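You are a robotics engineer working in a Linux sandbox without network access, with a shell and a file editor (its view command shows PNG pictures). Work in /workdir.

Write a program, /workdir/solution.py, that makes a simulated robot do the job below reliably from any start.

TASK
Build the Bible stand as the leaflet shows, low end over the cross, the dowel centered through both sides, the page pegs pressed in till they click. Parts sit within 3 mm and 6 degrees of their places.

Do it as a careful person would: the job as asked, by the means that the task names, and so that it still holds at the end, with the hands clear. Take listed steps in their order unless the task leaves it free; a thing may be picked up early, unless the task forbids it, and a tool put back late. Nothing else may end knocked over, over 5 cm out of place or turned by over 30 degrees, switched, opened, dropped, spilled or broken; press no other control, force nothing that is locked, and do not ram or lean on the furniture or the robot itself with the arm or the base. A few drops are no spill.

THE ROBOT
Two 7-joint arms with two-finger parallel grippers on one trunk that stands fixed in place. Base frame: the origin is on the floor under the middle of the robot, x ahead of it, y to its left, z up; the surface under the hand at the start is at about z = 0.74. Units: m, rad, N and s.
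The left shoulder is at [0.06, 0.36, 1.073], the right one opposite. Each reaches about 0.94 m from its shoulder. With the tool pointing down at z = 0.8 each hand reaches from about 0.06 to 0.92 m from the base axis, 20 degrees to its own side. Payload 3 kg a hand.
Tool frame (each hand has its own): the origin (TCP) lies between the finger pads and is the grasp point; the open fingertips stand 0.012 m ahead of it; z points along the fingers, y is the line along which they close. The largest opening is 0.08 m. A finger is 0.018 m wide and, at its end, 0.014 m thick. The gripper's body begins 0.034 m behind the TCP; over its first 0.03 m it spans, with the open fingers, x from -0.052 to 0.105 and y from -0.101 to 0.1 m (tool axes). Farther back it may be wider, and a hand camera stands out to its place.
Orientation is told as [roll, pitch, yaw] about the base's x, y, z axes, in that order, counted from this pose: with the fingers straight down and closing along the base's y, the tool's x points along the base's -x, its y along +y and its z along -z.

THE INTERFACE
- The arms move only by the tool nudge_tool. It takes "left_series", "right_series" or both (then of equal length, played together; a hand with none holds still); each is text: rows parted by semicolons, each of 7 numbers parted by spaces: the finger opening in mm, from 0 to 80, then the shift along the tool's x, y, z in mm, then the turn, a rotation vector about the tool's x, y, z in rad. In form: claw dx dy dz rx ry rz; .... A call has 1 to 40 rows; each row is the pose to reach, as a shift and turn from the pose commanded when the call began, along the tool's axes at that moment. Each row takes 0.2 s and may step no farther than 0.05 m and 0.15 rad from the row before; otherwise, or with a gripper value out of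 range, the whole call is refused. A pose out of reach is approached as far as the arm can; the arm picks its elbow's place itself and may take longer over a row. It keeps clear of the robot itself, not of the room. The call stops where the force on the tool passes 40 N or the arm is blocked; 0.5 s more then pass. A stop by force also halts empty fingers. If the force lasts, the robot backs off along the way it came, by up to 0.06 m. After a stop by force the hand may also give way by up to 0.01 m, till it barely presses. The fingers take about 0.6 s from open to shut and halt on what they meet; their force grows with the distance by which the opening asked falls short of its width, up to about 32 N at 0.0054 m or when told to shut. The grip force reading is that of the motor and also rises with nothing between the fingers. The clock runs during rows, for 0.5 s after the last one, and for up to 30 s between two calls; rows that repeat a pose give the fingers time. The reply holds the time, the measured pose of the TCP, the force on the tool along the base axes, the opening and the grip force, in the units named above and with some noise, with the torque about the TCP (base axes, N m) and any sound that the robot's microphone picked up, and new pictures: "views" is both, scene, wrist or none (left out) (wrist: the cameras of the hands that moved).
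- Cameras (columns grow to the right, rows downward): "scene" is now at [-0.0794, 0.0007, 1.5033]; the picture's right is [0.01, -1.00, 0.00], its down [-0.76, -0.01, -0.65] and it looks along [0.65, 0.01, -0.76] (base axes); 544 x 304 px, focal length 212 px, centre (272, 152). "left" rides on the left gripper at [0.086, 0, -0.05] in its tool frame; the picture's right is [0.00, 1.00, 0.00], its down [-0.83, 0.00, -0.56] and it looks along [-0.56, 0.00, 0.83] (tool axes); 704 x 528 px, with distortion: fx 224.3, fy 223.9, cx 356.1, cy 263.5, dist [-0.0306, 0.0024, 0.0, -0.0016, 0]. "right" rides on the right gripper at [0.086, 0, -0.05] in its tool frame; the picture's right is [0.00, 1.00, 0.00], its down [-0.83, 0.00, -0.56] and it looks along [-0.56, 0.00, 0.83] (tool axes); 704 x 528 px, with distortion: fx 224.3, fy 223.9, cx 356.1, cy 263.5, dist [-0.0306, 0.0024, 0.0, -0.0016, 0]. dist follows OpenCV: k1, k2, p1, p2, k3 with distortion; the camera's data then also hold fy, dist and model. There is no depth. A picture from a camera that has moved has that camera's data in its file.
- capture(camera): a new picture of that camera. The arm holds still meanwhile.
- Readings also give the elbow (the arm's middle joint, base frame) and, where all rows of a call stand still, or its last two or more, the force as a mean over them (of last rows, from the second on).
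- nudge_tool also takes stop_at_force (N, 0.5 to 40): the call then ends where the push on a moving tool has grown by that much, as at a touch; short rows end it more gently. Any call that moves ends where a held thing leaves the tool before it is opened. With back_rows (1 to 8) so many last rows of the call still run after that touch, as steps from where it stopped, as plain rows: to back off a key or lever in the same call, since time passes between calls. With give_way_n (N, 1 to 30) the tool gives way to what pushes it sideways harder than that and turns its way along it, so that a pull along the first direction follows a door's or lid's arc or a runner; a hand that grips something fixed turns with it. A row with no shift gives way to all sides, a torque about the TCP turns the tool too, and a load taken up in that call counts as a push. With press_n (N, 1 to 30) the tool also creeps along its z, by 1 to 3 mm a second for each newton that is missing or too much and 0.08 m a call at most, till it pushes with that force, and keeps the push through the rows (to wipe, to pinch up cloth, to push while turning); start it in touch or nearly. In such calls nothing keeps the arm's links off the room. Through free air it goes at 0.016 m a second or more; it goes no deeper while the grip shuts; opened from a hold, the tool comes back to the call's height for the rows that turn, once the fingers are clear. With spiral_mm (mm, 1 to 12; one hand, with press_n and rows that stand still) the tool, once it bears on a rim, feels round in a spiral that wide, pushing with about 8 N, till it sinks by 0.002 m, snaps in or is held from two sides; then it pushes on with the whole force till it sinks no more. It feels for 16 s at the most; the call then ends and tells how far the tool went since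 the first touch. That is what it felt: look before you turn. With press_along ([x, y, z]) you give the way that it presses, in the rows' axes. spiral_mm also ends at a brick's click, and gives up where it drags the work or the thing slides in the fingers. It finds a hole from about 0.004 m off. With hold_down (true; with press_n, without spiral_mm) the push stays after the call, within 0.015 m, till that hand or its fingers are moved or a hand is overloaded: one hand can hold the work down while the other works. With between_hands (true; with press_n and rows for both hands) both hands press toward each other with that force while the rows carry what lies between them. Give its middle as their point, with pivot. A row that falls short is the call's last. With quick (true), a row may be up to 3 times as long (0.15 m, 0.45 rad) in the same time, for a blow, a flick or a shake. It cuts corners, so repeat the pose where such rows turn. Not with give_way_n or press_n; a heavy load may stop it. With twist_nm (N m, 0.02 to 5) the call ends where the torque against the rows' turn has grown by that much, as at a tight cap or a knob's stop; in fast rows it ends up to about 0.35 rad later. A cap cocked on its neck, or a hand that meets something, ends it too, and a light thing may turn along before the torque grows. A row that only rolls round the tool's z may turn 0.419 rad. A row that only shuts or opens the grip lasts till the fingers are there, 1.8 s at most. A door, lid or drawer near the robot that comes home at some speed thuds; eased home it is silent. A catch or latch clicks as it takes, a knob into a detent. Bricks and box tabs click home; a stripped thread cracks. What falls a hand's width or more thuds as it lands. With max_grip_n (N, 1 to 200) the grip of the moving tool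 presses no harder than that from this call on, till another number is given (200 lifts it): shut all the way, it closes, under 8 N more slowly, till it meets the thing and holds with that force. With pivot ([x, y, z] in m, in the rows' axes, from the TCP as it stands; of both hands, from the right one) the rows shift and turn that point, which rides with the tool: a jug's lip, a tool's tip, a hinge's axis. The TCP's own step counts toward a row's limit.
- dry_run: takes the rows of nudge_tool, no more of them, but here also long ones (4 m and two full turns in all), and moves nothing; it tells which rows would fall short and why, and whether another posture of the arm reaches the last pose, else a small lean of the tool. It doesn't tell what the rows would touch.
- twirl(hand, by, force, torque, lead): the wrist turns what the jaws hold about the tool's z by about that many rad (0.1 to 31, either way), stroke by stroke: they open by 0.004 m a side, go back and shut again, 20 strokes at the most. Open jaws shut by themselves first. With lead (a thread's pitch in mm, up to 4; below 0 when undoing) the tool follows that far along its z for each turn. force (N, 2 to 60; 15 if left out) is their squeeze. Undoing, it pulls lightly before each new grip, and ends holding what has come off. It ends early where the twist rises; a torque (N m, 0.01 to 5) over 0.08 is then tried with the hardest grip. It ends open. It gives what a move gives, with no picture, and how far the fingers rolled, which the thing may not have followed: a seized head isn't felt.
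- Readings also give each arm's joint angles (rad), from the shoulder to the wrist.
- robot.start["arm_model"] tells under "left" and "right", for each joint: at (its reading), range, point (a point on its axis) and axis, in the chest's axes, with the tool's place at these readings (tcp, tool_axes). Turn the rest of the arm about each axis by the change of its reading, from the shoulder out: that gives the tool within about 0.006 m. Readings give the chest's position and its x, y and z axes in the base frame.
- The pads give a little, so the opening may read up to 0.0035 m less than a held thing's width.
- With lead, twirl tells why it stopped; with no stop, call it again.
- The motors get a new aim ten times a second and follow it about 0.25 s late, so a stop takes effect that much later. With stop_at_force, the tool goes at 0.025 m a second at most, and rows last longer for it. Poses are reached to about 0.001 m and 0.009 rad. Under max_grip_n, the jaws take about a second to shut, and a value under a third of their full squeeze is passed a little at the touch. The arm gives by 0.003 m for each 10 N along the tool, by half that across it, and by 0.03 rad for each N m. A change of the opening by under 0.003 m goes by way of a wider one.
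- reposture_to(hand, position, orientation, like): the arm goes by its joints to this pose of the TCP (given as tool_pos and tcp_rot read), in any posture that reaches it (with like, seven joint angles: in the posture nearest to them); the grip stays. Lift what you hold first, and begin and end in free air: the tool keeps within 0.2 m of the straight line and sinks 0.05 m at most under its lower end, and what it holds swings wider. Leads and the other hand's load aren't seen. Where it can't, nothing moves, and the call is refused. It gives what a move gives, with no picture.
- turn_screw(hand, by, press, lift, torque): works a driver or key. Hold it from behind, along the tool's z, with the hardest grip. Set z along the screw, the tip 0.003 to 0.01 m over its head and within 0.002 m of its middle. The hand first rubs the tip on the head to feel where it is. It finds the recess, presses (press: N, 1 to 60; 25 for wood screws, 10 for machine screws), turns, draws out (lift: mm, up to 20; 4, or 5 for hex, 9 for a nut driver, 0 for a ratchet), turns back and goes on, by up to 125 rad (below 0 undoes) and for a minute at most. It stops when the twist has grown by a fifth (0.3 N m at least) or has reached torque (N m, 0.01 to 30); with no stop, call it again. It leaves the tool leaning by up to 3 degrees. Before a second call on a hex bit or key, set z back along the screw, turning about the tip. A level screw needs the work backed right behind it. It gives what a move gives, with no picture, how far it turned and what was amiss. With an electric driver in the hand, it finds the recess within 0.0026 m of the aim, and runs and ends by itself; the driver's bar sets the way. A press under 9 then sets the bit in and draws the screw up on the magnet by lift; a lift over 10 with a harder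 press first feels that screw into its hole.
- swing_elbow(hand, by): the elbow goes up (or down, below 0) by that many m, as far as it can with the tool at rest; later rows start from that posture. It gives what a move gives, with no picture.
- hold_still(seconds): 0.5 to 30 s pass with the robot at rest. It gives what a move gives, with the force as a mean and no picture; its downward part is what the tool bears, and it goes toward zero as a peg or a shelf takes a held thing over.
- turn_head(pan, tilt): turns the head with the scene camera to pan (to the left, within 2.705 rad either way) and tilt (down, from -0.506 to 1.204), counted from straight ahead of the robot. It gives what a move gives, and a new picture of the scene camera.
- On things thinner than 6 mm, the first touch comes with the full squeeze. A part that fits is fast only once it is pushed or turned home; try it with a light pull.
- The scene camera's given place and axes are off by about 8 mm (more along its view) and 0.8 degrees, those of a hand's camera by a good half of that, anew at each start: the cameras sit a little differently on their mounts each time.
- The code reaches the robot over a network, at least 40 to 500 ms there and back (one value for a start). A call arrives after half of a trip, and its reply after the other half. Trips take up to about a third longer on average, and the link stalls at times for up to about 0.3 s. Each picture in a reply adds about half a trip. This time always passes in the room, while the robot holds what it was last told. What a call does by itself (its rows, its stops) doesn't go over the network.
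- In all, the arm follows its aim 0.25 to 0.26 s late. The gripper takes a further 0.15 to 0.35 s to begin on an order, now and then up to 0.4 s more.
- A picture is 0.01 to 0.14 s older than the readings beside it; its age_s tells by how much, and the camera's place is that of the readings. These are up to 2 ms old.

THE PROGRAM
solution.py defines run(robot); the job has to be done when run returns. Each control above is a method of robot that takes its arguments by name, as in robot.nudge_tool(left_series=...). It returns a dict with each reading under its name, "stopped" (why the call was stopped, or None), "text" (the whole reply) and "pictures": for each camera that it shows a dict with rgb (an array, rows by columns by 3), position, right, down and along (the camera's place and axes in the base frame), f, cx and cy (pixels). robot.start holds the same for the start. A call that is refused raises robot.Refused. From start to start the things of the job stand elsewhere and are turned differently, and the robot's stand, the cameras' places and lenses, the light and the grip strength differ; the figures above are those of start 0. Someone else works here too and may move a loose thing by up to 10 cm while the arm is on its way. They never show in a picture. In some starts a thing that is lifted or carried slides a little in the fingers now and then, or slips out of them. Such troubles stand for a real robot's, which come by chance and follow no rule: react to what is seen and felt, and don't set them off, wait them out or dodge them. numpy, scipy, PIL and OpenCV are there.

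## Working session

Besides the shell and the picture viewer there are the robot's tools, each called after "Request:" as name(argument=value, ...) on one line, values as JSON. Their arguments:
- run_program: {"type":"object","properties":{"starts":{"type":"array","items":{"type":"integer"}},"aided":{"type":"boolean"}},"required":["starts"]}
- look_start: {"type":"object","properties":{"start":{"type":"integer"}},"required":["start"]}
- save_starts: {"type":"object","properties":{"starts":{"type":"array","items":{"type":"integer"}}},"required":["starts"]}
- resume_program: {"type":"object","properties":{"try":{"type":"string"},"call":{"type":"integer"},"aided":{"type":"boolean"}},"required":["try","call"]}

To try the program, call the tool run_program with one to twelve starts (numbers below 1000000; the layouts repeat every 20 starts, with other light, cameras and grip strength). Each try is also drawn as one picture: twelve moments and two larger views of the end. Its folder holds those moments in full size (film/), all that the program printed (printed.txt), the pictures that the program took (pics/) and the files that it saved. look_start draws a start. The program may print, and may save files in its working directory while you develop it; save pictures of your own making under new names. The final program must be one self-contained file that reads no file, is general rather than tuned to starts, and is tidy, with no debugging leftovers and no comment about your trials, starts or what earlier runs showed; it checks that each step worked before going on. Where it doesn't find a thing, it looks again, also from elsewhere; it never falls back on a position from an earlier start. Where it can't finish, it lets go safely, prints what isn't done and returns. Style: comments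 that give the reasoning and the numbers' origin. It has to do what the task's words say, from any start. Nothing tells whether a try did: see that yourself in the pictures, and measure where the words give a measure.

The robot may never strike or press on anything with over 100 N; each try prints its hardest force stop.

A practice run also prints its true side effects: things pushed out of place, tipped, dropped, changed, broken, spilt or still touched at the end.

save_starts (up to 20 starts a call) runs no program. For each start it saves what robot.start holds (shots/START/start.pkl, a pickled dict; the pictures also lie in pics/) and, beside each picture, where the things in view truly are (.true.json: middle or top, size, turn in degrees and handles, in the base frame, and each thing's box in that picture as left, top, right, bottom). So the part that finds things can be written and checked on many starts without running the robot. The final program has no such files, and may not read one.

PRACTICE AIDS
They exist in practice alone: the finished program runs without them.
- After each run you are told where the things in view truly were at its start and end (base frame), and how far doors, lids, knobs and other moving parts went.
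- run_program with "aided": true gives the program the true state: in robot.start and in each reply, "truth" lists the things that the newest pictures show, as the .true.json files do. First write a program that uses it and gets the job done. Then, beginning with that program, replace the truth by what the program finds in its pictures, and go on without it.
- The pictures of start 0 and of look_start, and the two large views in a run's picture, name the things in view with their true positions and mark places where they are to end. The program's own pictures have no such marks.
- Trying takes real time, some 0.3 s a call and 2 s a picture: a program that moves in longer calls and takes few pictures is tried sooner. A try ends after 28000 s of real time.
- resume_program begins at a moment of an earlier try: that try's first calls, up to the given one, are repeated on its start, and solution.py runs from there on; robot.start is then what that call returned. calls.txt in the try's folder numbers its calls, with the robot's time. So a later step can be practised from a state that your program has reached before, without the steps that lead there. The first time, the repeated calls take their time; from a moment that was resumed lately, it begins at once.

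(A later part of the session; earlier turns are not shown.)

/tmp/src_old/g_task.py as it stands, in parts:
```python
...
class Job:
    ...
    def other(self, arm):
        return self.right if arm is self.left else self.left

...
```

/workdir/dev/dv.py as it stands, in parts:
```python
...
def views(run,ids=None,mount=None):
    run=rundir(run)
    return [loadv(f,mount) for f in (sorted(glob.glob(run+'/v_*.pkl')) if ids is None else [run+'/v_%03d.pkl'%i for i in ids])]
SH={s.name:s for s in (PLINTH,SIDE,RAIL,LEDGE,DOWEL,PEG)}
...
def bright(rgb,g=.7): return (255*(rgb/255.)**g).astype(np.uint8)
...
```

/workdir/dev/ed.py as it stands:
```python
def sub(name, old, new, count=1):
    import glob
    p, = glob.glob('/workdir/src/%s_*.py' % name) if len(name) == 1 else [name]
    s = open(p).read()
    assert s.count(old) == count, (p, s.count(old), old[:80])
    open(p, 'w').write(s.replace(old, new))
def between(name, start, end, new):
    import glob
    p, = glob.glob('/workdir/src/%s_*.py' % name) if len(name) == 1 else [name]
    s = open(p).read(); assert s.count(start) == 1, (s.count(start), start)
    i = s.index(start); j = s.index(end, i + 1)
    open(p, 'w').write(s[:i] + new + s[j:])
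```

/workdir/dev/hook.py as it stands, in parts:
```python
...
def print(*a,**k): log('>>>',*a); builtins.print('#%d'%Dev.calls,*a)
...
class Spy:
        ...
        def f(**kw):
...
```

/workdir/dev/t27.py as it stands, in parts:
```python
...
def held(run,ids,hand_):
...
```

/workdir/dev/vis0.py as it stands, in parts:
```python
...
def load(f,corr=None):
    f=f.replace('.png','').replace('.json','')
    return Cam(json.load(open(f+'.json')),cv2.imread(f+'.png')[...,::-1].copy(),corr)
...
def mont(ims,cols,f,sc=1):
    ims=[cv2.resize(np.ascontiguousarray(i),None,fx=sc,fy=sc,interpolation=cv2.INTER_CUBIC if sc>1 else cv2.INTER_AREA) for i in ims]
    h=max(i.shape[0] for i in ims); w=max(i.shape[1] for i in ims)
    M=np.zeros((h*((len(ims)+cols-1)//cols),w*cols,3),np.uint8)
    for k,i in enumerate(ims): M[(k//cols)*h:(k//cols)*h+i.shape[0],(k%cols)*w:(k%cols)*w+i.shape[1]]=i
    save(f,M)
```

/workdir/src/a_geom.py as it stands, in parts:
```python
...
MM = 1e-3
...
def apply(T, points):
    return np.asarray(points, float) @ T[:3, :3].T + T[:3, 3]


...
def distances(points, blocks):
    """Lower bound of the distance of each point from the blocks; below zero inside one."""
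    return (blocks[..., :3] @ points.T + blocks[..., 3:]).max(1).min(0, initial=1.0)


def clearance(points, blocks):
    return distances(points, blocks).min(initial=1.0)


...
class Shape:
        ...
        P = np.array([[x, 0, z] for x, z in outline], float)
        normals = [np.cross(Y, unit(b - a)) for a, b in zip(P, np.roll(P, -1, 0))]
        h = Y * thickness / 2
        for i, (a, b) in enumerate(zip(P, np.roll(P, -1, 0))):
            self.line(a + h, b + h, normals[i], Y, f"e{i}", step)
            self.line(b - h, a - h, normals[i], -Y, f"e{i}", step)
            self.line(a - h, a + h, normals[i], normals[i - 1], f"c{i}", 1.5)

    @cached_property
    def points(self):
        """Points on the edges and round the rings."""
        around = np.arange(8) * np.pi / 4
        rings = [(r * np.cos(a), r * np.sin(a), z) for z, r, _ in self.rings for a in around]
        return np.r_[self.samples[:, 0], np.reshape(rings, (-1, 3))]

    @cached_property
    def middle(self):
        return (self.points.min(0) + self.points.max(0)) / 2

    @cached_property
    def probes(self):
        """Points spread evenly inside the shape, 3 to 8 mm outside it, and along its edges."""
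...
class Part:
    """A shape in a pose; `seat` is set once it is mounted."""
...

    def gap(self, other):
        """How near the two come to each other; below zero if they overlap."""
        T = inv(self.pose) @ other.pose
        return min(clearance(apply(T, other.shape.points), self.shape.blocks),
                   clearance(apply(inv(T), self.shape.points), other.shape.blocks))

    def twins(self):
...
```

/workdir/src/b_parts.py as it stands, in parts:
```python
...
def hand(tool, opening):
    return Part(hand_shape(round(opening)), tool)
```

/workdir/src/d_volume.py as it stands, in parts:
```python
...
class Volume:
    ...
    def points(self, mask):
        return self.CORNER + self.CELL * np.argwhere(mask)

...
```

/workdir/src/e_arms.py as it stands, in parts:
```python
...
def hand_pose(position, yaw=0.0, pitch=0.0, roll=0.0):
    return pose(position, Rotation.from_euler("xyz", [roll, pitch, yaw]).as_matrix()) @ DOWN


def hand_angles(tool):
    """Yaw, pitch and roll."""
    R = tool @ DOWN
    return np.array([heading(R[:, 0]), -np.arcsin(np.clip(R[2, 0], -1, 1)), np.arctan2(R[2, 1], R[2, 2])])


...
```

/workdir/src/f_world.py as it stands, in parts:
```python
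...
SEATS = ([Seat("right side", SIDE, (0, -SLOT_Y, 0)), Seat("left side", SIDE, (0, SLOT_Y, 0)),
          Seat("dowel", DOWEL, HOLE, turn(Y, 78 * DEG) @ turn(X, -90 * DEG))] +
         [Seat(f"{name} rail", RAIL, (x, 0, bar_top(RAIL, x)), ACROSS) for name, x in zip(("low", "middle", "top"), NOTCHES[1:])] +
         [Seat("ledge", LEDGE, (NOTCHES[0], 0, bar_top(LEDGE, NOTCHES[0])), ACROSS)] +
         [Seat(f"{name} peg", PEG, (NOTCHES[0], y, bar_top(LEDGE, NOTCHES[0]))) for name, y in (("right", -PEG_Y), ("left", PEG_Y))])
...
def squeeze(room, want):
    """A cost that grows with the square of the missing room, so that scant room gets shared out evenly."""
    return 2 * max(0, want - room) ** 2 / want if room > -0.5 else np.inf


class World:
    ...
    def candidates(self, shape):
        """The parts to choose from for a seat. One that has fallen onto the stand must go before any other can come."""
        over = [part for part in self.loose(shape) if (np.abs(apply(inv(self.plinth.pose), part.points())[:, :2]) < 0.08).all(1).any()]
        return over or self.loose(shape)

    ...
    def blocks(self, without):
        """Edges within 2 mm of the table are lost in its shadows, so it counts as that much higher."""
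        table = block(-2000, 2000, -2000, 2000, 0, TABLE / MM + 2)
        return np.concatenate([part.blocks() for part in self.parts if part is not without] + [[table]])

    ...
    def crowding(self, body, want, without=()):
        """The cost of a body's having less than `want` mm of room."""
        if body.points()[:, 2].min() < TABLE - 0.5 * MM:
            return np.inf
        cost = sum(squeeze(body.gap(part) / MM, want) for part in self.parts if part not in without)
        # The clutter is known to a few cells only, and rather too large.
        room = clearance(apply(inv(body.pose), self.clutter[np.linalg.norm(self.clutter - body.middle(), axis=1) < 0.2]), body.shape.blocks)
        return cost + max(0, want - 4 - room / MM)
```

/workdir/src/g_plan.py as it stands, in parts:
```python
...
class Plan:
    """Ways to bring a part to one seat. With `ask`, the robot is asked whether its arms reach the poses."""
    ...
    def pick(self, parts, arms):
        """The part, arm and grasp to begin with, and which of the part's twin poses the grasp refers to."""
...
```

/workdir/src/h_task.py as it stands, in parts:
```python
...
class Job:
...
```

```bash
cd /workdir; ls runs | tail -40; ls runs/021_start22 | head -30; cat dev/dv.py; cat dev/t28.py; cat dev/sv.py
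```

```text
012_start2
012_start3
012_start4
012_start5
012_start6
012_start7
012_start8
012_start9
013_start0
014_start0
014_start3
015_start0
016_start3
017_start0
018_start3
019_start10
019_start11
019_start12
019_start13
019_start14
019_start15
019_start16
019_start17
019_start18
019_start19
019_start8
019_start9
020_start12
021_start20
021_start21
021_start22
021_start23
021_start24
021_start25
021_start26
021_start27
021_start28
021_start30
021_start34
021_start39
calls.txt
film
film.png
log.txt
pics
printed.txt
solution.py
state_0002.pkl
state_0033.pkl
state_0061.pkl
state_0077.pkl
state_0107.pkl
state_0124.pkl
state_0154.pkl
state_0166.pkl
state_0198.pkl
state_0228.pkl
v_001.pkl
v_002.pkl
v_003.pkl
v_004.pkl
v_005.pkl
v_006.pkl
v_007.pkl
v_008.pkl
v_009.pkl
v_010.pkl
v_011.pkl
v_012.pkl
v_013.pkl
import sys,glob,pickle,json
sys.path.insert(0,'/workdir/dev')
from vis0 import save,mont,rectify
for f in sorted(glob.glob('/workdir/src/[a-y]_*.py')): exec(compile(open(f).read(),f,'exec'))
np.set_printoptions(suppress=True,linewidth=200,precision=2)
M0={'left':twist(np.array([3.4,-4.3,-5.9,-0.6,-1.3,7.3])*1e-3),'right':twist(np.array([0.6,-1.1,-6.7,-9.2,0.6,0.0])*1e-3)}
def toolT(st,h): return pose(st[h+'_tool_pos'],Rotation.from_euler('xyz',st[h+'_tcp_rot']).as_matrix())@DOWN
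def givenT(d):
    u,_,vt=np.linalg.svd(np.array([d['right'],d['down'],d['along']]).T); return pose(d['position'],u@vt)
def oldsnaps(run,mode='given'):
    out=[]
    for f in sorted(glob.glob(run+'/snap_*.pkl')):
        r=pickle.load(open(f,'rb')); (h,d),=r['pictures'].items(); st=r['state']
        bl=np.concatenate([placed(np.delete(hand_blocks(st[k+'_gripper_width']*1000),[3,4] if k==h else [],0),toolT(st,k)) for k in ('left','right')])
        v=View(d,givenT(d),np.eye(4),bl); v.st=st; v.hand=h; v.off=v.nominal[:3,3]-(toolT(st,h)@LENS)[:3,3]; v.tag=f[-20:]
        out.append(v)
    for v in out:
        v.nominal=shift(*-np.mean([u.off for u in out if u.hand==v.hand],0))@v.nominal; v.eye=v.nominal@M0[v.hand]
    return out
def draw(fit,sc=3,pad=25,only=None):
    ims={}; k=0; box={}
    for s in fit.sights:
        n=len(s.uv); v=s.view
        if id(v) not in ims: ims[id(v)]=cv2.resize((255*(np.clip(v.image,0,255)/255)**.75).astype(np.uint8),None,fx=sc,fy=sc,interpolation=cv2.INTER_CUBIC); box[id(v)]=[]
        im=ims[id(v)]; box[id(v)]+=list(s.uv)
        for uv,w in zip(s.uv,fit.weight[k:k+n] if hasattr(fit,'weight') else np.zeros(n)):
            cv2.circle(im,tuple(np.rint(((uv+.5)*sc-.5)*16).astype(int)),20,(0,255,0) if w>.4 else (255,0,255),-1,cv2.LINE_AA,4)
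        k+=n
    out=[]
    for i,im in ims.items():
        if not box[i]: continue
        b=np.array(box[i]); lo=np.maximum(b.min(0)-pad,0).astype(int)*sc; hi=(b.max(0)+pad).astype(int)*sc
        out.append(im[lo[1]:hi[1],lo[0]:hi[0]][::-1,::-1])
    return out
def label_offsets(f,shape=None,bysign=False,minw=3):
    rows={}; k=0
    for s in f.sights:
        n=len(s.uv)
        if shape is None or s.shape is shape:
            M=inv(s.eye(f.x))@s.place(f.x); uv=s.view.pixels(apply(M,s.point))
            J=np.array([((s.view.pixels(apply(M,s.point+1e-4*e))-uv)*s.normal).sum(1)*10 for e in np.eye(3)]).T
            q=f.quality[k:k+n]*np.exp(-.5*(f.place[k:k+n]/1.5)**2); i=q.argmax(1); r=np.arange(n)
            for l,j,m,w,p in zip(s.label,J,f.place[k:k+n][r,i],q[r,i],s.point):
                rows.setdefault(str(l)+(('+' if p[1]>0 else '-') if bysign else ''),[]).append((j,m,w,p))
        k+=n
    for l,v in rows.items():
        J=np.array([a[0] for a in v]); m=np.array([a[1] for a in v]); w0=w=np.array([a[2] for a in v])
        if w.sum()<minw: continue
        for _ in range(5):
            H=(J.T*w)@J+np.eye(3)*1.0; d=np.linalg.solve(H,J.T@(w*m)); w=w0*np.exp(-.5*((m-J@d)/.7)**2)
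        print('  %-12s n=%4d w=%.2f at'%(l,len(v),w0.mean()),np.mean([a[3] for a in v],0)*1e3,'off',d,'sd',np.sqrt(np.diag(np.linalg.inv(H))))
def loadv(f,mount=None):
    d=pickle.load(open(f,'rb')); rgb=cv2.imdecode(d['png'],1)
    v=View(dict(rgb=rgb,f=d['focal'][0],fy=d['focal'][1],cx=d['centre'][0]+.5,cy=d['centre'][1]+.5,dist=d['dist']),d['nominal'],inv(d['nominal'])@d['eye'] if mount is None else mount[d['hand']],d['blockers'])
    v.d=d; v.hand=d['hand']; v.n=int(f[-7:-4]); return v
def rundir(r): return r if '/' in str(r) else glob.glob('/workdir/runs/%03d_*'%int(r))[0]
def views(run,ids=None,mount=None):
    run=rundir(run)
    return [loadv(f,mount) for f in (sorted(glob.glob(run+'/v_*.pkl')) if ids is None else [run+'/v_%03d.pkl'%i for i in ids])]
SH={s.name:s for s in (PLINTH,SIDE,RAIL,LEDGE,DOWEL,PEG)}
def vparts(v):
    out=[]
    for n,T,m,h in v.d['parts']:
        p=Part(SH[n],T); p.seat={s.name:s for s in SEATS}.get(m); p.held=h; out.append(p)
    return out
def bright(rgb,g=.7): return (255*(rgb/255.)**g).astype(np.uint8)
def overlay(v,parts=None,sc=2):
    im=cv2.resize(bright(v.rgb),None,fx=sc,fy=sc,interpolation=cv2.INTER_CUBIC); parts=vparts(v) if parts is None else parts
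    for p in parts:
        s=Sight(v,p.shape,lambda x:p.pose,np.concatenate([np.zeros((0,6,4))]+[q.blocks() for q in parts if q is not p])); s.measure(np.zeros(1),2)
        for uv in s.uv: cv2.circle(im,tuple(np.rint(((uv+.5)*sc-.5)*16).astype(int)),12,(0,255,255),-1,cv2.LINE_AA,4)
    return im[::-1,::-1]
def rect(v,T,xr,yr,s=12,grid=5,g=.5):
    xs=np.arange(xr[0]*s,xr[1]*s)/s; ys=np.arange(yr[1]*s,yr[0]*s,-1)/s
    P=apply(T,np.stack(np.broadcast_arrays(xs[None,:],ys[:,None],0),-1)*MM)
    im=bright(cv2.remap(v.rgb,v.project(P).astype(np.float32),None,cv2.INTER_CUBIC),g); ov=im.copy()
    for x in range(int(np.ceil(xr[0]/grid))*grid,int(xr[1]),grid):
        X_=int((x-xr[0])*s); cv2.line(ov,(X_,0),(X_,im.shape[0]),(0,255,255),1); [cv2.putText(k,str(x),(X_+2,12),0,0.4,(255,0,0),1) for k in (im,ov)]
    for y in range(int(np.ceil(yr[0]/grid))*grid,int(yr[1]),grid):
        Y_=int((yr[1]-y)*s); cv2.line(ov,(0,Y_),(im.shape[1],Y_),(0,255,255),1); [cv2.putText(k,str(y),(2,Y_-2),0,0.4,(255,0,0),1) for k in (im,ov)]
    return cv2.addWeighted(im,.75,ov,.25,0)
def crop(v,x0,y0,x1,y1,sc,ov=False):
    im=overlay(v,sc=sc) if ov else cv2.resize(bright(v.rgb,.6)[::-1,::-1],None,fx=sc,fy=sc,interpolation=cv2.INTER_CUBIC)
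    return im[int(y0*sc):int(y1*sc),int(x0*sc):int(x1*sc)]

def vworld(v):
    w=World(); w.parts=vparts(v); return w
def survey(run):
    """first 14 views with the refined mounts, and the parts as first found"""
    run=rundir(run); d=[d for d in (pickle.load(open(f,'rb')) for f in sorted(glob.glob(run+'/state_*.pkl'))) if d['parts']][0]
    V=views(run,range(1,15),{h:a['mount'] for h,a in d['arms'].items()})
    w=World(); w.parts=[Part(SH[n],T) for n,T,s,h in d['parts']]
    return V,w
RUNS=['/workdir/runs/011_start0']+['/workdir/runs/012_start%d'%i for i in range(1,13)]
def label_image(v,parts,step=2):
    uv=np.stack(np.meshgrid(np.arange(0,704,step),np.arange(0,528,step)),-1); rays=v.rays(uv)@v.eye[:3,:3].T; e=v.eye[:3,3]
    depth=np.full(len(rays),9.); lab=np.full(len(rays),-1)
    for i,p in enumerate(parts):
        B=p.blocks(); start=(B[...,:3]@e+B[...,3]+.0012)[...,None]; rate=B[...,:3]@rays.T; cut=-start/np.where(abs(rate)<1e-12,1e-12,rate)
        en=np.where(rate<0,cut,0).max(1); le=np.where(rate>=0,cut,9).min(1); d=np.where(en<le,en,9).min(0)
        lab[d<depth]=i; depth=np.minimum(d,depth)
    z=e[2]+depth*rays[:,2]
    return lab.reshape(uv.shape[:2]),z.reshape(uv.shape[:2])
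def rawsurvey(run):
    run=rundir(run); f='/tmp/cal_%s.pkl'%run.split('/')[-1]; V,w=survey(run)
    try: M=pickle.load(open(f,'rb'))
    except Exception:
        M={h:calibrate([v for v in V if v.hand==h]) for h in ('left','right')}; pickle.dump(M,open(f,'wb'))
    for v in V: v.ref=v.eye; v.eye=v.nominal@M[v.hand]
    return V,w
def perr(part,w):
    from scipy.spatial import cKDTree
    shape=part.shape; P=apply(part.pose,shape.points); c=[p for p in w.parts if p.shape is shape]
    if len(shape.rings):
        A=lambda T:apply(T,[[0,0,shape.points[:,2].min()],[0,0,shape.points[:,2].max()]])
        return 1e3*min(np.linalg.norm(A(part.pose)-a,axis=1).max() for p in c for a in ([A(p.pose),A(p.pose)[::-1]] if shape is DOWEL else [A(p.pose)]))
    return 1e3*min(np.linalg.norm(P-apply(p.pose@F,shape.points),axis=1).max() for p in c for F in ([np.eye(4),turn(Z,np.pi)] if shape in (RAIL,LEDGE) else [np.eye(4)]))
from dv import *
import time
run='/workdir/runs/020_start12'
for a in (113,128,143,158,173):
    V=views(run,range(a,a+14)); w=vworld(V[0]); w.parts=[p for p in w.parts if p.shape is not LEDGE]
    t=time.time(); w.find_all(V)
    for p in w.loose(LEDGE): print(a,'%.0fs'%(time.time()-t),p.middle()*1e3,np.degrees(Rotation.from_matrix(p.pose[:3,:3]).as_euler('xyz')),w.refit(p,V,1))
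# sv.py run id,id,... [cols] [scale] [o]
from dv import *
a=sys.argv; V=views(a[1],[int(i) for i in a[2].split(',')]); cols=int(a[3]) if len(a)>3 else 3; sc=float(a[4]) if len(a)>4 else 1
mont([overlay(v,sc=sc) for v in V],cols,'/workdir/dev/a.png') if len(a)>5 else mont([bright(v.rgb)[::-1,::-1] for v in V],cols,'/workdir/dev/a.png',sc)
```

View /workdir/start0/pics/000_scene.png

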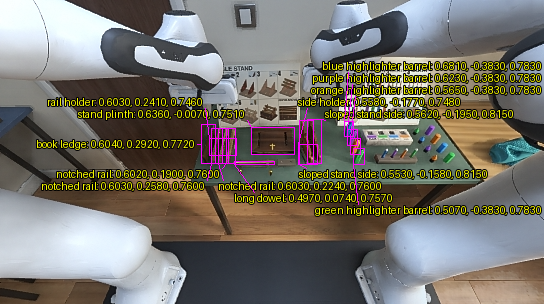

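```bash
cd /workdir; for r in 021_start22 021_start26 021_start39 019_start8 019_start14; do echo "#### $r"; grep "==\|>>>\|pick" runs/$r/log.txt | cut -c1-190; done
```

```text
#### 021_start22
== survey  (call 2, t=5) wall 4 cpu 1
== right side  (call 33, t=55) wall 227 cpu 38
  pick 0.1s right side tcp [ 557.73 -233.74  835.18] ypr [-26.83 -30.99   0.1 ] held at [ 8.   0.  76.4] cost 2.5 open 18 crowd 0.0
== left side  (call 61, t=124) wall 308 cpu 41
  pick 0.0s right side tcp [ 540.61 -267.54  825.42] ypr [-26.89 -31.05  -0.06] held at [ 8.   0.  66.4] cost 0.0 open 18 crowd 0.0
>>> At the left side: the side slipped out of the fingers.
== survey  (call 77, t=157) wall 339 cpu 43
== left side  (call 107, t=204) wall 447 cpu 73
  pick 1.8s right side tcp [ 466.76 -196.14  770.84] ypr [-21.31  14.34  15.23] held at [-63.02  -9.6   18.43] cost 16.8 open 59 crowd 0.0
>>> At the left side: the fingers missed the side.
== survey  (call 124, t=261) wall 494 cpu 75
== left side  (call 154, t=307) wall 604 cpu 104
  pick 1.1s right side tcp [ 471.76 -181.92  772.03] ypr [-28.43  28.8   16.94] held at [-60.25 -10.59  18.16] cost 20.5 open 59 crowd 0.0
>>> At the left side: the fingers missed the side.
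== survey  (call 166, t=360) wall 642 cpu 106
== left side  (call 198, t=410) wall 760 cpu 135
>>> At the left side: there is no room to take a side.
== survey  (call 198, t=410) wall 761 cpu 135
== left side  (call 228, t=485) wall 865 cpu 165
>>> At the left side: there is no room to take a side.
>>> Not done: left side, dowel, low rail, middle rail, top rail, ledge, right peg, left peg.
>>> BAD 0.2 130.0 208.4 191.9 195.7 209.0 295.2 149.6 143.5 t=485 wall 865 cpu 165 pics 84
#### 021_start26
== survey  (call 2, t=6) wall 5 cpu 1
== right side  (call 32, t=64) wall 251 cpu 38
  pick 0.1s right side tcp [ 578.2  -265.99  834.86] ypr [  3.95 -31.08  -0.19] held at [ 8.   0.  76.4] cost 2.5 open 18 crowd 0.0
>>> At the right side: the side slipped out of the fingers.
== survey  (call 45, t=121) wall 288 cpu 39
== right side  (call 76, t=178) wall 466 cpu 91
>>> At the right side: there is no room to take a side.
== survey  (call 76, t=178) wall 469 cpu 92
== right side  (call 107, t=266) wall 598 cpu 137
>>> At the right side: there is no room to take a side.
== survey  (call 107, t=266) wall 599 cpu 138
== right side  (call 137, t=351) wall 769 cpu 188
>>> At the right side: there is no room to take a side.
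== survey  (call 137, t=351) wall 770 cpu 188
== right side  (call 168, t=438) wall 919 cpu 236
>>> At the right side: there is no room to take a side.
>>> Not done: right side, left side, dowel, low rail, middle rail, top rail, ledge, right peg, left peg.
>>> BAD 169.4 299.4 213.3 173.0 181.4 199.5 276.4 179.3 182.0 t=438 wall 921 cpu 237 pics 72
#### 021_start39
== survey  (call 2, t=5) wall 7 cpu 1
== right side  (call 33, t=60) wall 241 cpu 37
  pick 0.1s right side tcp [ 589.77 -100.39  835.23] ypr [ -8.5  -31.12   0.14] held at [ 8.   0.  76.4] cost 2.5 open 18 crowd 0.0
== left side  (call 58, t=130) wall 318 cpu 40
  pick 0.1s left side tcp [ 584.22 -137.83  825.37] ypr [ -8.55 -31.11   0.04] held at [ 8.   0.  66.4] cost 0.0 open 18 crowd 0.0
== dowel  (call 88, t=186) wall 400 cpu 45
  pick 54.0s right dowel tcp [416.05 -22.77 764.46] ypr [98.3  -5.72 -9.18] held at [ -8.08   0.   -81.2 ] cost 0.0 open 22 crowd 0.0
== low rail  (call 201, t=398) wall 806 cpu 114
  pick 4.1s left rail tcp [457.12 237.31 776.96] ypr [ -1.25 -15.04  -1.29] held at [-85.   0.   2.] cost 10.6 open 19 crowd 0.0
== middle rail  (call 239, t=470) wall 894 cpu 121
  pick 14.3s left rail tcp [534.98 268.8  776.76] ypr [-1.59 -0.14  1.33] held at [-8.  0.  2.] cost 3.0 open 19 crowd 0.0
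== top rail  (call 273, t=547) wall 1007 cpu 139
  pick 31.4s left rail tcp [513.7  295.47 776.02] ypr [-1.56 -0.02 14.69] held at [-30.   0.   2.] cost 11.0 open 31 crowd 3.7
== ledge  (call 312, t=647) wall 1137 cpu 176
  pick 0.2s left ledge tcp [537.02 336.99 794.86] ypr [-1.57 -0.03 -0.22] held at [-8.  0. -4.] cost 0.0 open 22 crowd 0.0
== right peg  (call 346, t=711) wall 1208 cpu 181
  pick 5.3s left peg tcp [416.67 261.93 769.88] ypr [-19.03  -0.31  -0.08] held at [ 0.  0. 20.] cost 0.0 open 28 crowd 0.0
>>> At the right peg: the peg slipped out of the fingers.
== survey  (call 366, t=758) wall 1251 cpu 187
== right peg  (call 397, t=810) wall 1321 cpu 209
  pick 6.2s right peg tcp [637.24 -50.34 768.76] ypr [ 99.58 -30.55  -1.09] held at [-2.    0.   19.46] cost 7.5 open 28 crowd 21.9
>>> At the right peg: the fingers do not get to the peg.
== survey  (call 407, t=861) wall 1359 cpu 215
== right peg  (call 437, t=913) wall 1437 cpu 237
  pick 4.5s right peg tcp [636.3  -50.24 768.63] ypr [ 74.63 -30.92  -0.57] held at [-2.    0.   19.46] cost 7.5 open 28 crowd 22.4
== left peg  (call 473, t=997) wall 1524 cpu 246
>>> At the left peg: there is no room to take a peg.
== survey  (call 479, t=1019) wall 1535 cpu 246
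== left peg  (call 509, t=1070) wall 1602 cpu 266
>>> At the left peg: there is no room to take a peg.
== survey  (call 509, t=1070) wall 1602 cpu 266
== left peg  (call 540, t=1143) wall 1675 cpu 288
>>> At the left peg: there is no room to take a peg.
== survey  (call 540, t=1143) wall 1675 cpu 288
== left peg  (call 571, t=1218) wall 1764 cpu 313
>>> At the left peg: there is no room to take a peg.
== survey  (call 571, t=1218) wall 1764 cpu 314
== left peg  (call 601, t=1294) wall 1857 cpu 340
>>> At the left peg: there is no room to take a peg.
>>> Not done: left peg.
>>> BAD 0.4 0.4 0.6 0.2 0.4 0.7 0.4 1.2 79.6 t=1294 wall 1858 cpu 341 pics 196
#### 019_start8
== survey  (call 2, t=5) wall 3 cpu 1
== right side  (call 32, t=58) wall 219 cpu 35
  pick 0.1s right side tcp [ 549.64 -223.07  834.96] ypr [-17.39 -31.05   0.12] held at [ 8.   0.  76.4] cost 2.5 open 18 crowd 0.0
>>> At the right side: the side slipped out of the fingers.
== survey  (call 47, t=114) wall 265 cpu 36
== right side  (call 77, t=165) wall 380 cpu 67
  pick 2.3s right side tcp [ 538.39 -259.12  825.16] ypr [-17.43 -31.01   0.13] held at [ 8.   0.  66.4] cost 0.0 open 18 crowd 0.0
>>> At the right side: the right hand met something while lining up.
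>>> put_down
== survey  (call 105, t=247) wall 470 cpu 71
>>> SURVEY ERROR 7.6
== right side  (call 195, t=415) wall 1104 cpu 294
  pick 6.8s left side tcp [ 473.38 -142.08  776.62] ypr [-20.15 -29.08  17.33] held at [-71.75 -10.59  18.16] cost 20.5 open 59 crowd 0.0
>>> At the right side: the left arm was stopped: stopped in row 17 (right hand): the force on the tool passed its limit at 49 N (the readings are from after the stop) (hand on the other arm)
== survey  (call 219, t=469) wall 1164 cpu 301
== right side  (call 309, t=637) wall 1789 cpu 507
  pick 6.9s left side tcp [ 473.37 -141.95  776.62] ypr [-20.14 -29.12  17.32] held at [-71.75 -10.59  18.16] cost 20.5 open 59 crowd 0.0
>>> At the right side: the left arm was stopped: stopped in row 17 (left hand): the force on the tool passed its limit at 40 N (the readings are from after the stop) (hand on the other arm);
== survey  (call 331, t=691) wall 1834 cpu 514
>>> SURVEY ERROR 276.9
== right side  (call 421, t=859) wall 2221 cpu 690
  pick 4.7s left side tcp [ 473.87 -139.22  777.04] ypr [-11.6  -30.24   0.09] held at [-71.75 -10.96  21.  ] cost 15.5 open 58 crowd 5.8
>>> At the right side: the left arm was stopped: stopped in row 17 (left hand): the force on the tool passed its limit at 40 N (the readings are from after the stop) (hand on the other arm);
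>>> Not done: right side, left side, dowel, low rail, middle rail, top rail, ledge, right peg, left peg.
>>> BAD 52.1 139.4 205.2 150.6 170.9 199.1 240.5 219.0 290.8 t=916 wall 2292 cpu 694 pics 160
#### 019_start14
== survey  (call 2, t=5) wall 3 cpu 1
== right side  (call 32, t=57) wall 201 cpu 36
  pick 0.0s right side tcp [ 500.53 -168.6   834.92] ypr [ -7.57 -31.06   0.09] held at [ 8.   0.  76.4] cost 2.5 open 18 crowd 0.0
== left side  (call 57, t=124) wall 287 cpu 38
  pick 0.0s right side tcp [ 495.56 -206.13  825.03] ypr [ -7.48 -31.15  -0.2 ] held at [ 8.   0.  66.4] cost 0.0 open 18 crowd 0.0
== dowel  (call 87, t=174) wall 376 cpu 41
  pick 55.3s right dowel tcp [366.79 -21.75 766.54] ypr [ 83.38 -29.45 -10.49] held at [-10.16   0.   -85.75] cost 15.0 open 22 crowd 0.0
== low rail  (call 186, t=374) wall 708 cpu 109
  pick 3.1s left rail tcp [388.71 199.78 773.6 ] ypr [  2.02 -15.08   1.27] held at [-85.   0.  -1.] cost 9.1 open 19 crowd 0.4
== middle rail  (call 211, t=427) wall 781 cpu 115
  pick 10.4s left rail tcp [387.25 233.5  776.7 ] ypr [  1.49 -30.06   1.82] held at [-85.   0.   2.] cost 13.1 open 19 crowd 0.3
== top rail  (call 253, t=506) wall 893 cpu 129
  pick 8.3s left rail tcp [386.16 259.17 775.12] ypr [ 2.35 -0.14 18.76] held at [-85.   0.   2.] cost 14.6 open 31 crowd 0.2
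== ledge  (call 279, t=568) wall 992 cpu 142
  pick 0.2s left ledge tcp [461.38 304.64 794.59] ypr [ 2.35 -0.08  0.35] held at [-8.  0. -4.] cost 0.0 open 22 crowd 0.0
== right peg  (call 317, t=631) wall 1098 cpu 147
  pick 0.8s right peg tcp [ 518.05 -111.82  769.39] ypr [ 80.42 -15.48  -0.88] held at [-1.04  0.   19.86] cost 3.8 open 28 crowd 0.0
== left peg  (call 345, t=684) wall 1189 cpu 152
  pick 0.1s right peg tcp [315.32 -47.09 755.36] ypr [166.45  44.13  -0.37] held at [-9.5   0.   15.77] cost 12.0 open 28 crowd 0.0
>>> At the left peg: the right arm does not reach where it should.
>>> put_down
== survey  (call 365, t=739) wall 1258 cpu 155
>>> SURVEY ERROR 7.8
== left peg  (call 395, t=775) wall 1334 cpu 176
>>> At the left peg: there is no room to take a peg.
== survey  (call 397, t=799) wall 1347 cpu 176
== left peg  (call 427, t=834) wall 1433 cpu 196
>>> At the left peg: there is no room to take a peg.
== survey  (call 429, t=856) wall 1444 cpu 196
>>> SURVEY ERROR 2.8
== left peg  (call 459, t=891) wall 1573 cpu 221
  pick 0.2s left peg tcp [405.5   12.5  752.75] ypr [14.29  3.07 -0.28] held at [-6.5  0.  12. ] cost 19.5 open 28 crowd 11.7
>>> At the left peg: the left arm was stopped: stopped in row 4 (left hand): the force on the tool passed its limit at 40 N (the readings are from after the stop); the commanded pose is now 
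== survey  (call 469, t=931) wall 1605 cpu 221
>>> SURVEY ERROR 2.6
== left peg  (call 499, t=966) wall 1709 cpu 251
  pick 0.2s left peg tcp [405.68  12.5  752.61] ypr [14.01  3.66 -0.28] held at [-6.5  0.  12. ] cost 19.5 open 28 crowd 14.6
>>> At the left peg: the left arm was stopped: stopped in row 4 (left hand): the force on the tool passed its limit at 40 N (the readings are from after the stop); the commanded pose is now 
>>> Not done: left peg.
>>> BAD 0.7 0.3 1.3 0.9 0.4 0.6 1.0 1.4 79.1 t=1010 wall 1744 cpu 251 pics 168
```

```bash
cd /workdir/dev; cat > t40.py <<'E'
from dv import *
ims=[]
for run,call in (('021_start22',107),('021_start26',76),('021_start39',509),('019_start8',77)):
    fs=sorted(glob.glob('/workdir/runs/%s/v_*.pkl'%run)); ids=[int(f[-7:-4]) for f in fs if pickle.load(open(f,'rb'))['call']<=call][-14:]
    print(run,ids)
    V=views('/workdir/runs/'+run,[ids[7+k] for k in (0,1,4)])
    ims+=[bright(v.rgb)[::-1,::-1][60:470,60:644] for v in V]
mont(ims,3,'a.png',1)
E
python3 t40.py
```

```text
021_start22 [25, 26, 27, 28, 29, 30, 31, 32, 33, 34, 35, 36, 37, 38]
021_start26 [17, 18, 19, 20, 21, 22, 23, 24, 25, 26, 27, 28, 29, 30]
021_start39 [141, 142, 143, 144, 145, 146, 147, 148, 149, 150, 151, 152, 153, 154]
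019_start8 [17, 18, 19, 20, 21, 22, 23, 24, 25, 26, 27, 28, 29, 30]
```

View /workdir/dev/a.png

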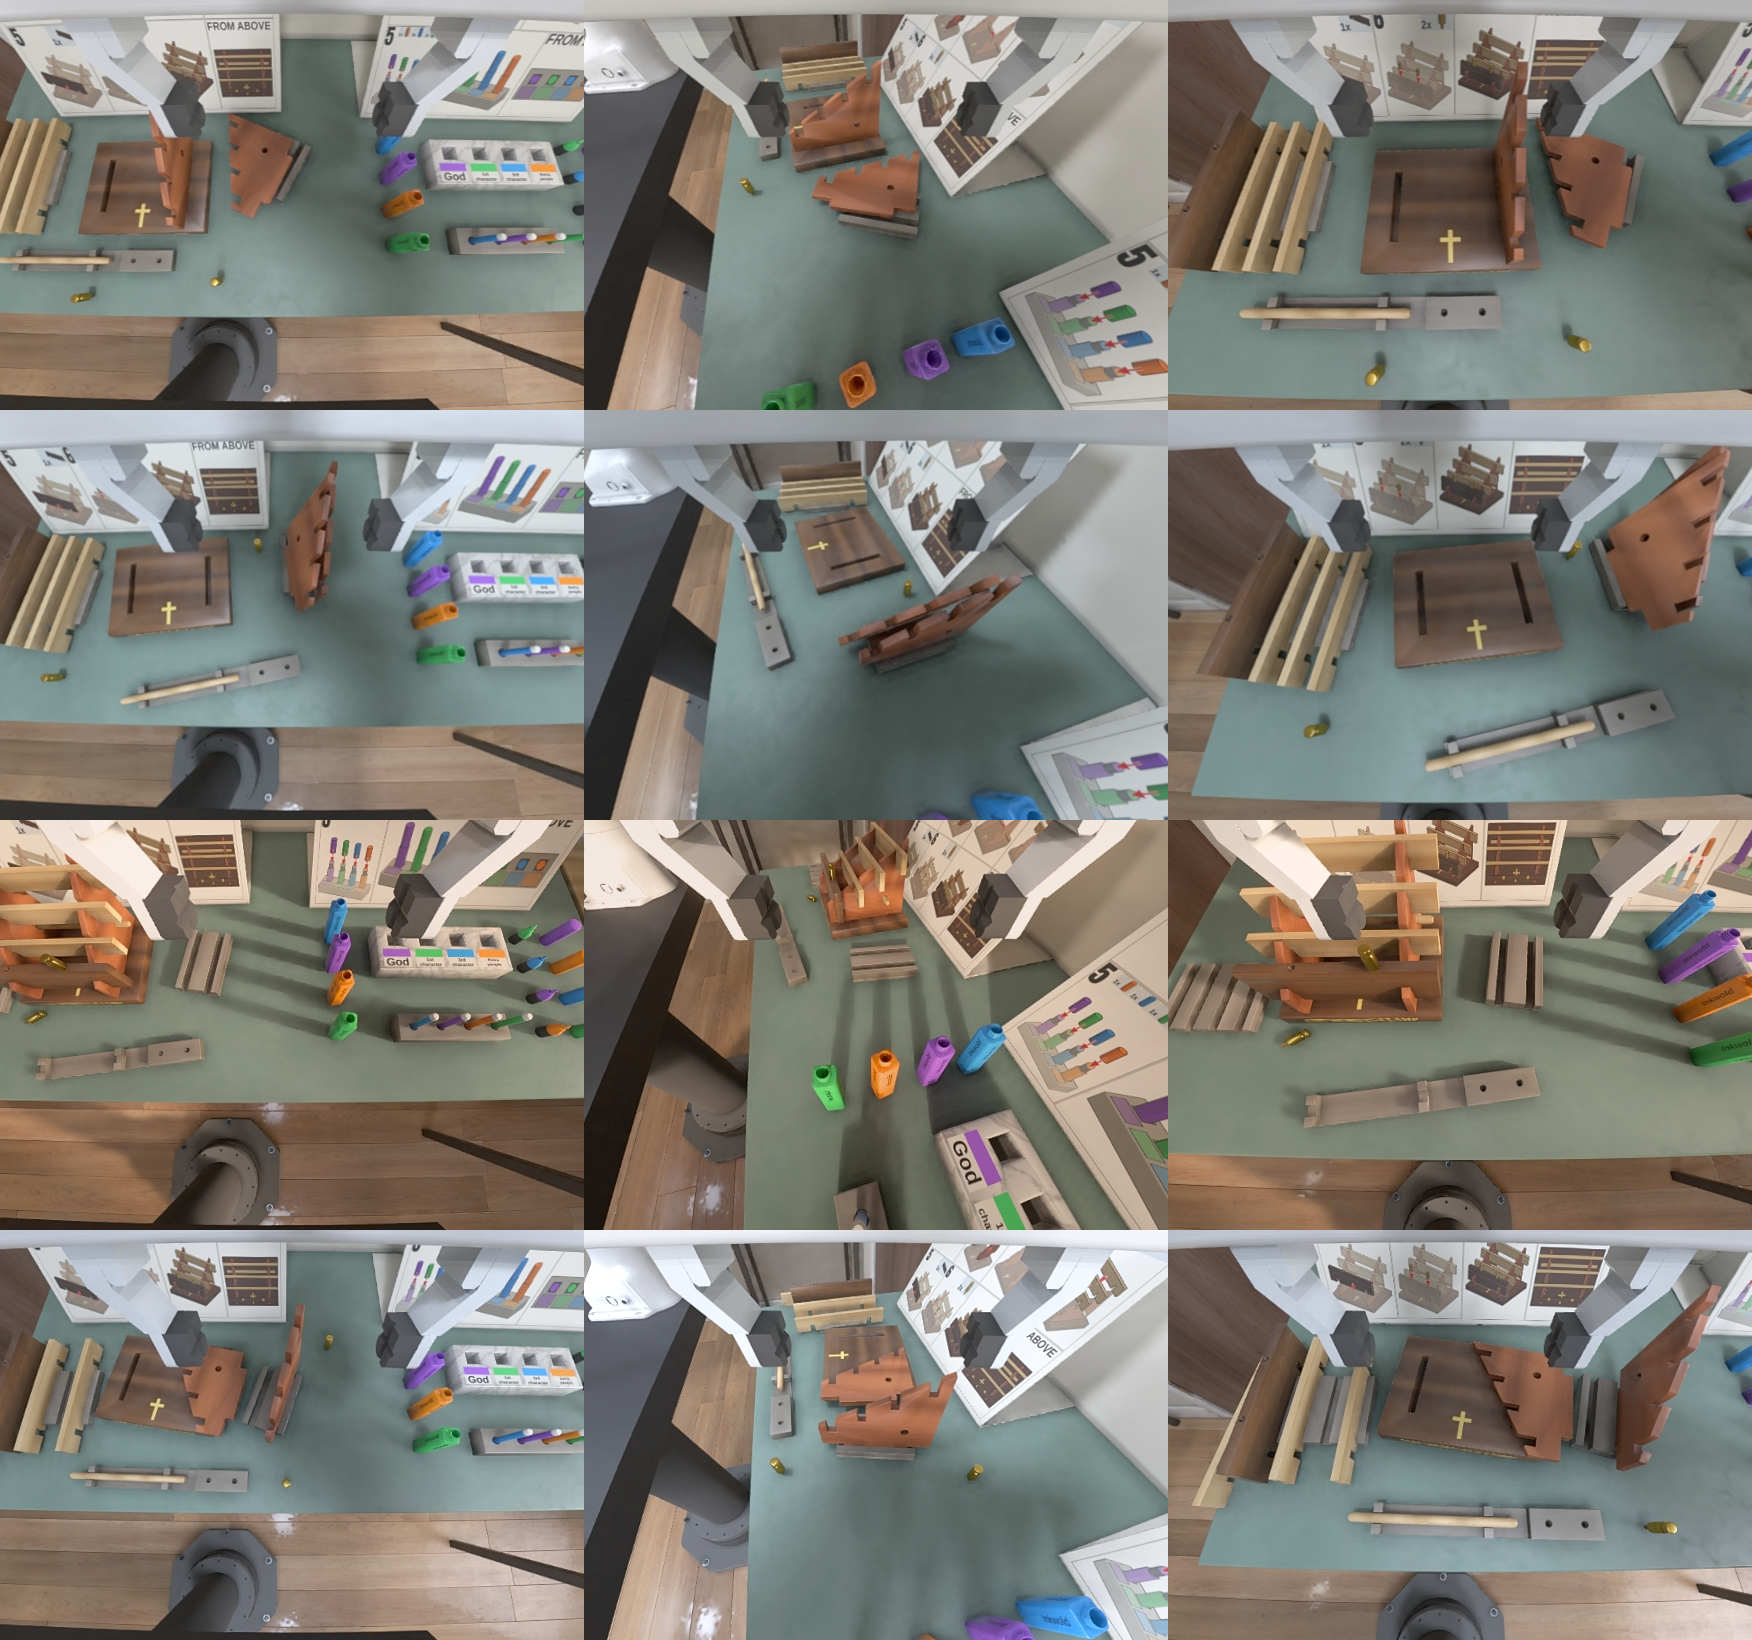

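```bash
cd /workdir/dev; ls; cat kin.py | head -60; grep -l "Plan(" *.py | head
```

```text
P0.pkl
a.png
b.png
build.sh
c.png
c0.npy
c0.pkl
dv.py
e1.py
e2.py
e3.py
e4.py
ed.py
hook.py
kin.py
lib0.py
m_left.png
m_right.png
p1.py
p2.py
p3.py
p4.py
par.sh
show.py
sv.py
t1.py
t10.py
t11.py
t12.py
t13.py
t14.py
t15.py
t16.py
t17.py
t18.py
t19.py
t2.py
t20.py
t21.py
t22.py
t23.py
t24.py
t25.py
t26.py
t27.py
t28.py
t29.py
t3.py
t30.py
t31.py
t32.py
t33.py
t4.py
t40.py
t5.py
t6.py
t7.py
t8.py
t9.py
tab.py
tr.sh
vis0.py
x1.py
x2.py
x3.py
from dv import *
ST=pickle.load(open('/workdir/shots/0/start.pkl','rb'))
CH=pose(ST['chest position'],np.array(ST['chest axes']).T)
def fk(name,q):
    m=ST['arm_model'][name]; T=CH.copy(); pts=[]
    for a,at,p,ax in zip(q,m['at'],m['point'],m['axis']):
        pts.append(apply(T,p)); T=T@shift(*p)@turn(unit(np.array(ax)),a-at)@shift(*-np.array(p))
    return T@pose(m['tcp'],np.array(m['tool_axes']).T),np.array(pts)
def ik(name,goal,q3=0,q0=None):
    m=ST['arm_model'][name]; lo,hi=np.array(m['range']).T; s=1 if name=='left' else -1
    q0=np.array(m['at']) if q0 is None else q0
    def r(q): return np.r_[untwist(inv(goal)@fk(name,q)[0])*[10,10,10,1,1,1],0.03*(q[2]-q3)]
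    f=least_squares(r,np.clip(q0,lo+.01,hi-.01),bounds=(lo,hi)); return f.x,np.abs(f.fun[:6]).max()
if __name__=='__main__':
    for n in ('left','right'):
        print(fk(n,ST[n+'_joint angles'])[0],ST[n+'_tool_pos'])
    for name,s in (('left',1),('right',-1)):
        print(name)
        def show(tag,T):
            q,e=ik(name,T); print('%-22s'%tag,'ypr',np.degrees(hand_angles(T)).round(),'q',q,'err %.3f'%e,'elbow',fk(name,q)[1][3],'wrist',fk(name,q)[1][4])
        show('park',hand_pose((0.40,0.42*s,1.1)))
        for x,y,z,yaw,el in SURVEY: show('survey',eye_pose(np.array([x,y*s,z]),yaw*s*DEG,el*DEG))
        for px,py in ((.47,-.13),(.49,0),(.47,.08),(.64,.08)):
            for k,sp in SPOTS.items():
                for spot in sp:
                    if k in (LEDGE,) : continue
                    eye,target=apply(shift(px,py,.762),np.array([spot,(0,0,55)])*[MM,s*MM,MM])
                    show('%s %.2f %.2f'%(k.name,px,py),eye_pose(eye,heading(target-eye),np.arcsin(unit(eye-target)[2])))
```

```bash
cd /workdir/dev; cat > pl.py <<'E'
from dv import *
import time
ST=pickle.load(open('/workdir/shots/0/start.pkl','rb'))
class Fake:
    start=ST
    class Refused(Exception): pass
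def load(run,call):
    job=Job(Fake()); d=pickle.load(open('/workdir/runs/%s/state_%04d.pkl'%(run,call),'rb')); S={s.name:s for s in SEATS}
    job.world.parts=[Part(SH[n],T) for n,T,s,h in d['parts']]; job.world.clutter=d['clutter']; job.world.spots=d['spots']
    for p,q in zip(job.world.parts,d['parts']): p.seat=S.get(q[2])
    for a in job.arms: a.reaches=lambda *g:True; a.tool=hand_pose((0.40,0.42*a.sign,1.1))
    return job
def seat(n): return next(s for s in SEATS if s.name==n)
def showpick(job,cost,o,t=0):
    if o is None: print('   none %.1fs'%t); return
    part,arm,g,place=o; T=place@g.tool
    print('   %.1fs cost %.1f'%(t,cost),arm.name,part.shape.name,'tcp',T[:3,3]*1e3,'ypr',np.degrees(hand_angles(T)),'held',g.held[:3,3]*1e3,'g %.1f w %.0f open %.0f'%(g.cost,g.width,g.opening),'crowd %.1f'%job.world.crowding(hand(T,g.opening),4,[part]),'gap %.1f'%(1e3*part.gap(hand(T,g.opening))))
E
cat > t41.py <<'E'
from pl import *
import cProfile,pstats
for run,call,s in (('021_start39',88,'dowel'),('021_start39',273,'top rail')):
    job=load(run,call); plan=Plan(job.world,seat(s)); t=time.time(); pr=cProfile.Profile(); pr.enable()
    o=plan.pick(job.world.candidates(seat(s).shape),job.arms); pr.disable(); showpick(job,0,o,time.time()-t)
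    pstats.Stats(pr).sort_stats('cumtime').print_stats(16)
E
python3 t41.py | grep -v "^$" | cut -c1-170
```

```text
   66.9s cost 0.0 right dowel tcp [416.05 -22.77 764.46] ypr [98.3  -5.72 -9.18] held [ -8.08   0.   -81.2 ] g 0.0 w 10 open 22 crowd 0.0 gap 5.2
         34313290 function calls (33765817 primitive calls) in 66.855 seconds
   Ordered by: cumulative time
   List reduced from 155 to 16 due to restriction <16>
   ncalls  tottime  percall  cumtime  percall filename:lineno(function)
        1    0.004    0.004   66.853   66.853 /workdir/src/g_plan.py:168(pick)
   1395/1    0.732    0.001   66.848   66.848 /workdir/src/g_plan.py:88(cheapest)
429008/34138    0.189    0.000   66.633    0.002 {built-in method builtins.next}
    44935    0.142    0.000   66.619    0.001 /workdir/src/g_plan.py:172(costs)
152956/1756    0.108    0.000   56.931    0.032 /workdir/src/g_plan.py:129(remembered)
       56    0.020    0.000   56.678    1.012 /workdir/src/g_plan.py:153(handover)
   460096    0.313    0.000   55.623    0.000 /workdir/src/g_plan.py:155(costs)
     1278    0.848    0.001   50.626    0.040 /workdir/src/g_plan.py:135(meeting)
    18642    2.017    0.000   37.118    0.002 /workdir/src/f_world.py:254(crowding)
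   170685    1.256    0.000   34.828    0.000 /workdir/src/a_geom.py:240(gap)
   130086    0.509    0.000   33.263    0.000 /workdir/src/g_plan.py:143(costs)
    20098    0.122    0.000   30.358    0.002 {built-in method builtins.sum}
   170280    0.295    0.000   30.235    0.000 /workdir/src/f_world.py:258(<genexpr>)
   358398    0.341    0.000   23.989    0.000 /workdir/src/a_geom.py:101(clearance)
   358398   16.690    0.000   22.629    0.000 /workdir/src/a_geom.py:96(distances)
    58789    0.377    0.000   11.630    0.000 /workdir/src/a_geom.py:72(frame_of)
   32.2s cost 0.0 left rail tcp [513.7  295.47 776.02] ypr [-1.56 -0.02 14.69] held [-30.   0.   2.] g 11.0 w 9 open 31 crowd 3.7 gap 3.4
         15520508 function calls (15381744 primitive calls) in 32.214 seconds
   Ordered by: cumulative time
   List reduced from 149 to 16 due to restriction <16>
   ncalls  tottime  percall  cumtime  percall filename:lineno(function)
        1    0.002    0.002   32.214   32.214 /workdir/src/g_plan.py:168(pick)
   1358/1    0.260    0.000   32.212   32.212 /workdir/src/g_plan.py:88(cheapest)
143536/38679    0.073    0.000   31.908    0.001 {built-in method builtins.next}
    50460    0.183    0.000   31.897    0.001 /workdir/src/g_plan.py:172(costs)
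32775/225    0.033    0.000   20.206    0.090 /workdir/src/g_plan.py:129(remembered)
       25    0.087    0.003   19.139    0.766 /workdir/src/g_plan.py:153(handover)
     7029    1.003    0.000   17.734    0.003 /workdir/src/f_world.py:254(crowding)
    74951    0.544    0.000   17.312    0.000 /workdir/src/a_geom.py:240(gap)
   103313    0.133    0.000   16.032    0.000 /workdir/src/g_plan.py:155(costs)
   156331    0.147    0.000   14.312    0.000 /workdir/src/a_geom.py:101(clearance)
   156331   10.335    0.000   13.721    0.000 /workdir/src/a_geom.py:96(distances)
    11781    0.048    0.000   12.993    0.001 {built-in method builtins.sum}
    64290    0.109    0.000   12.943    0.000 /workdir/src/f_world.py:258(<genexpr>)
      330    0.179    0.001    7.163    0.022 /workdir/src/g_plan.py:135(meeting)
     1002    0.008    0.000    6.199    0.006 /workdir/src/g_plan.py:113(landing)
     5833    0.041    0.000    6.052    0.001 /workdir/src/g_plan.py:117(costs)
```

```bash
cd /workdir/dev; cat > /tmp/e.py <<'E'
from ed import *
sub('a','''        return min(clearance(apply(T, other.shape.points), self.shape.blocks),
                   clearance(apply(inv(T), self.shape.points), other.shape.blocks))
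''','''        rough = clearance(apply(T, [other.shape.middle]), self.shape.blocks) - other.shape.radius
        if rough > enough:
            return rough
        return min(clearance(apply(T, other.shape.points), self.shape.blocks),
                   clearance(apply(inv(T), self.shape.points), other.shape.blocks))
''')
sub('a','''    def gap(self, other):
        """How near the two come to each other; below zero if they overlap."""''','''    def gap(self, other, enough=1.0):
        """How near the two come to each other; below zero if they overlap. Beyond `enough`, a lower bound will do."""''')
sub('a','''    @cached_property
    def probes(self):''','''    @cached_property
    def radius(self):
        return np.linalg.norm(self.points - self.middle, axis=1).max()

    @cached_property
    def probes(self):''')
sub('a','''    return (blocks[..., :3] @ points.T + blocks[..., 3:]).max(1).min(0, initial=1.0)''',
'''    planes = blocks.reshape(-1, 4).astype(np.float32)
    heights = planes[:, :3] @ points.T.astype(np.float32) + planes[:, 3:]
    return heights.reshape(len(blocks), 6, len(points)).max(1).min(0, initial=1.0)''')
sub('f','squeeze(body.gap(part) / MM, want)','squeeze(body.gap(part, want * MM) / MM, want)')
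E
python3 /tmp/e.py 2>&1 || PYTHONPATH=. python3 /tmp/e.py; python3 t41.py | grep -v "^$" | cut -c1-170 | grep "cost \|distances\|gap\|meeting"
```

```text
Traceback (most recent call last):
  File "/tmp/e.py", line 1, in <module>
    from ed import *
ModuleNotFoundError: No module named 'ed'
   49.0s cost 0.0 right dowel tcp [416.05 -22.77 764.46] ypr [98.3  -5.72 -9.18] held [ -8.08   0.   -81.2 ] g 0.0 w 10 open 22 crowd 0.0 gap 5.2
     1278    0.789    0.001   38.441    0.030 /workdir/src/g_plan.py:135(meeting)
   170685    1.064    0.000   19.438    0.000 /workdir/src/a_geom.py:246(gap)
   332221    6.608    0.000   11.184    0.000 /workdir/src/a_geom.py:96(distances)
   20.2s cost 0.0 left rail tcp [513.7  295.47 776.02] ypr [-1.56 -0.02 14.69] held [-30.   0.   2.] g 11.0 w 9 open 31 crowd 3.7 gap 3.4
    74951    0.423    0.000    8.456    0.000 /workdir/src/a_geom.py:246(gap)
      330    0.170    0.001    5.869    0.018 /workdir/src/g_plan.py:135(meeting)
   166172    3.713    0.000    5.829    0.000 /workdir/src/a_geom.py:96(distances)
```

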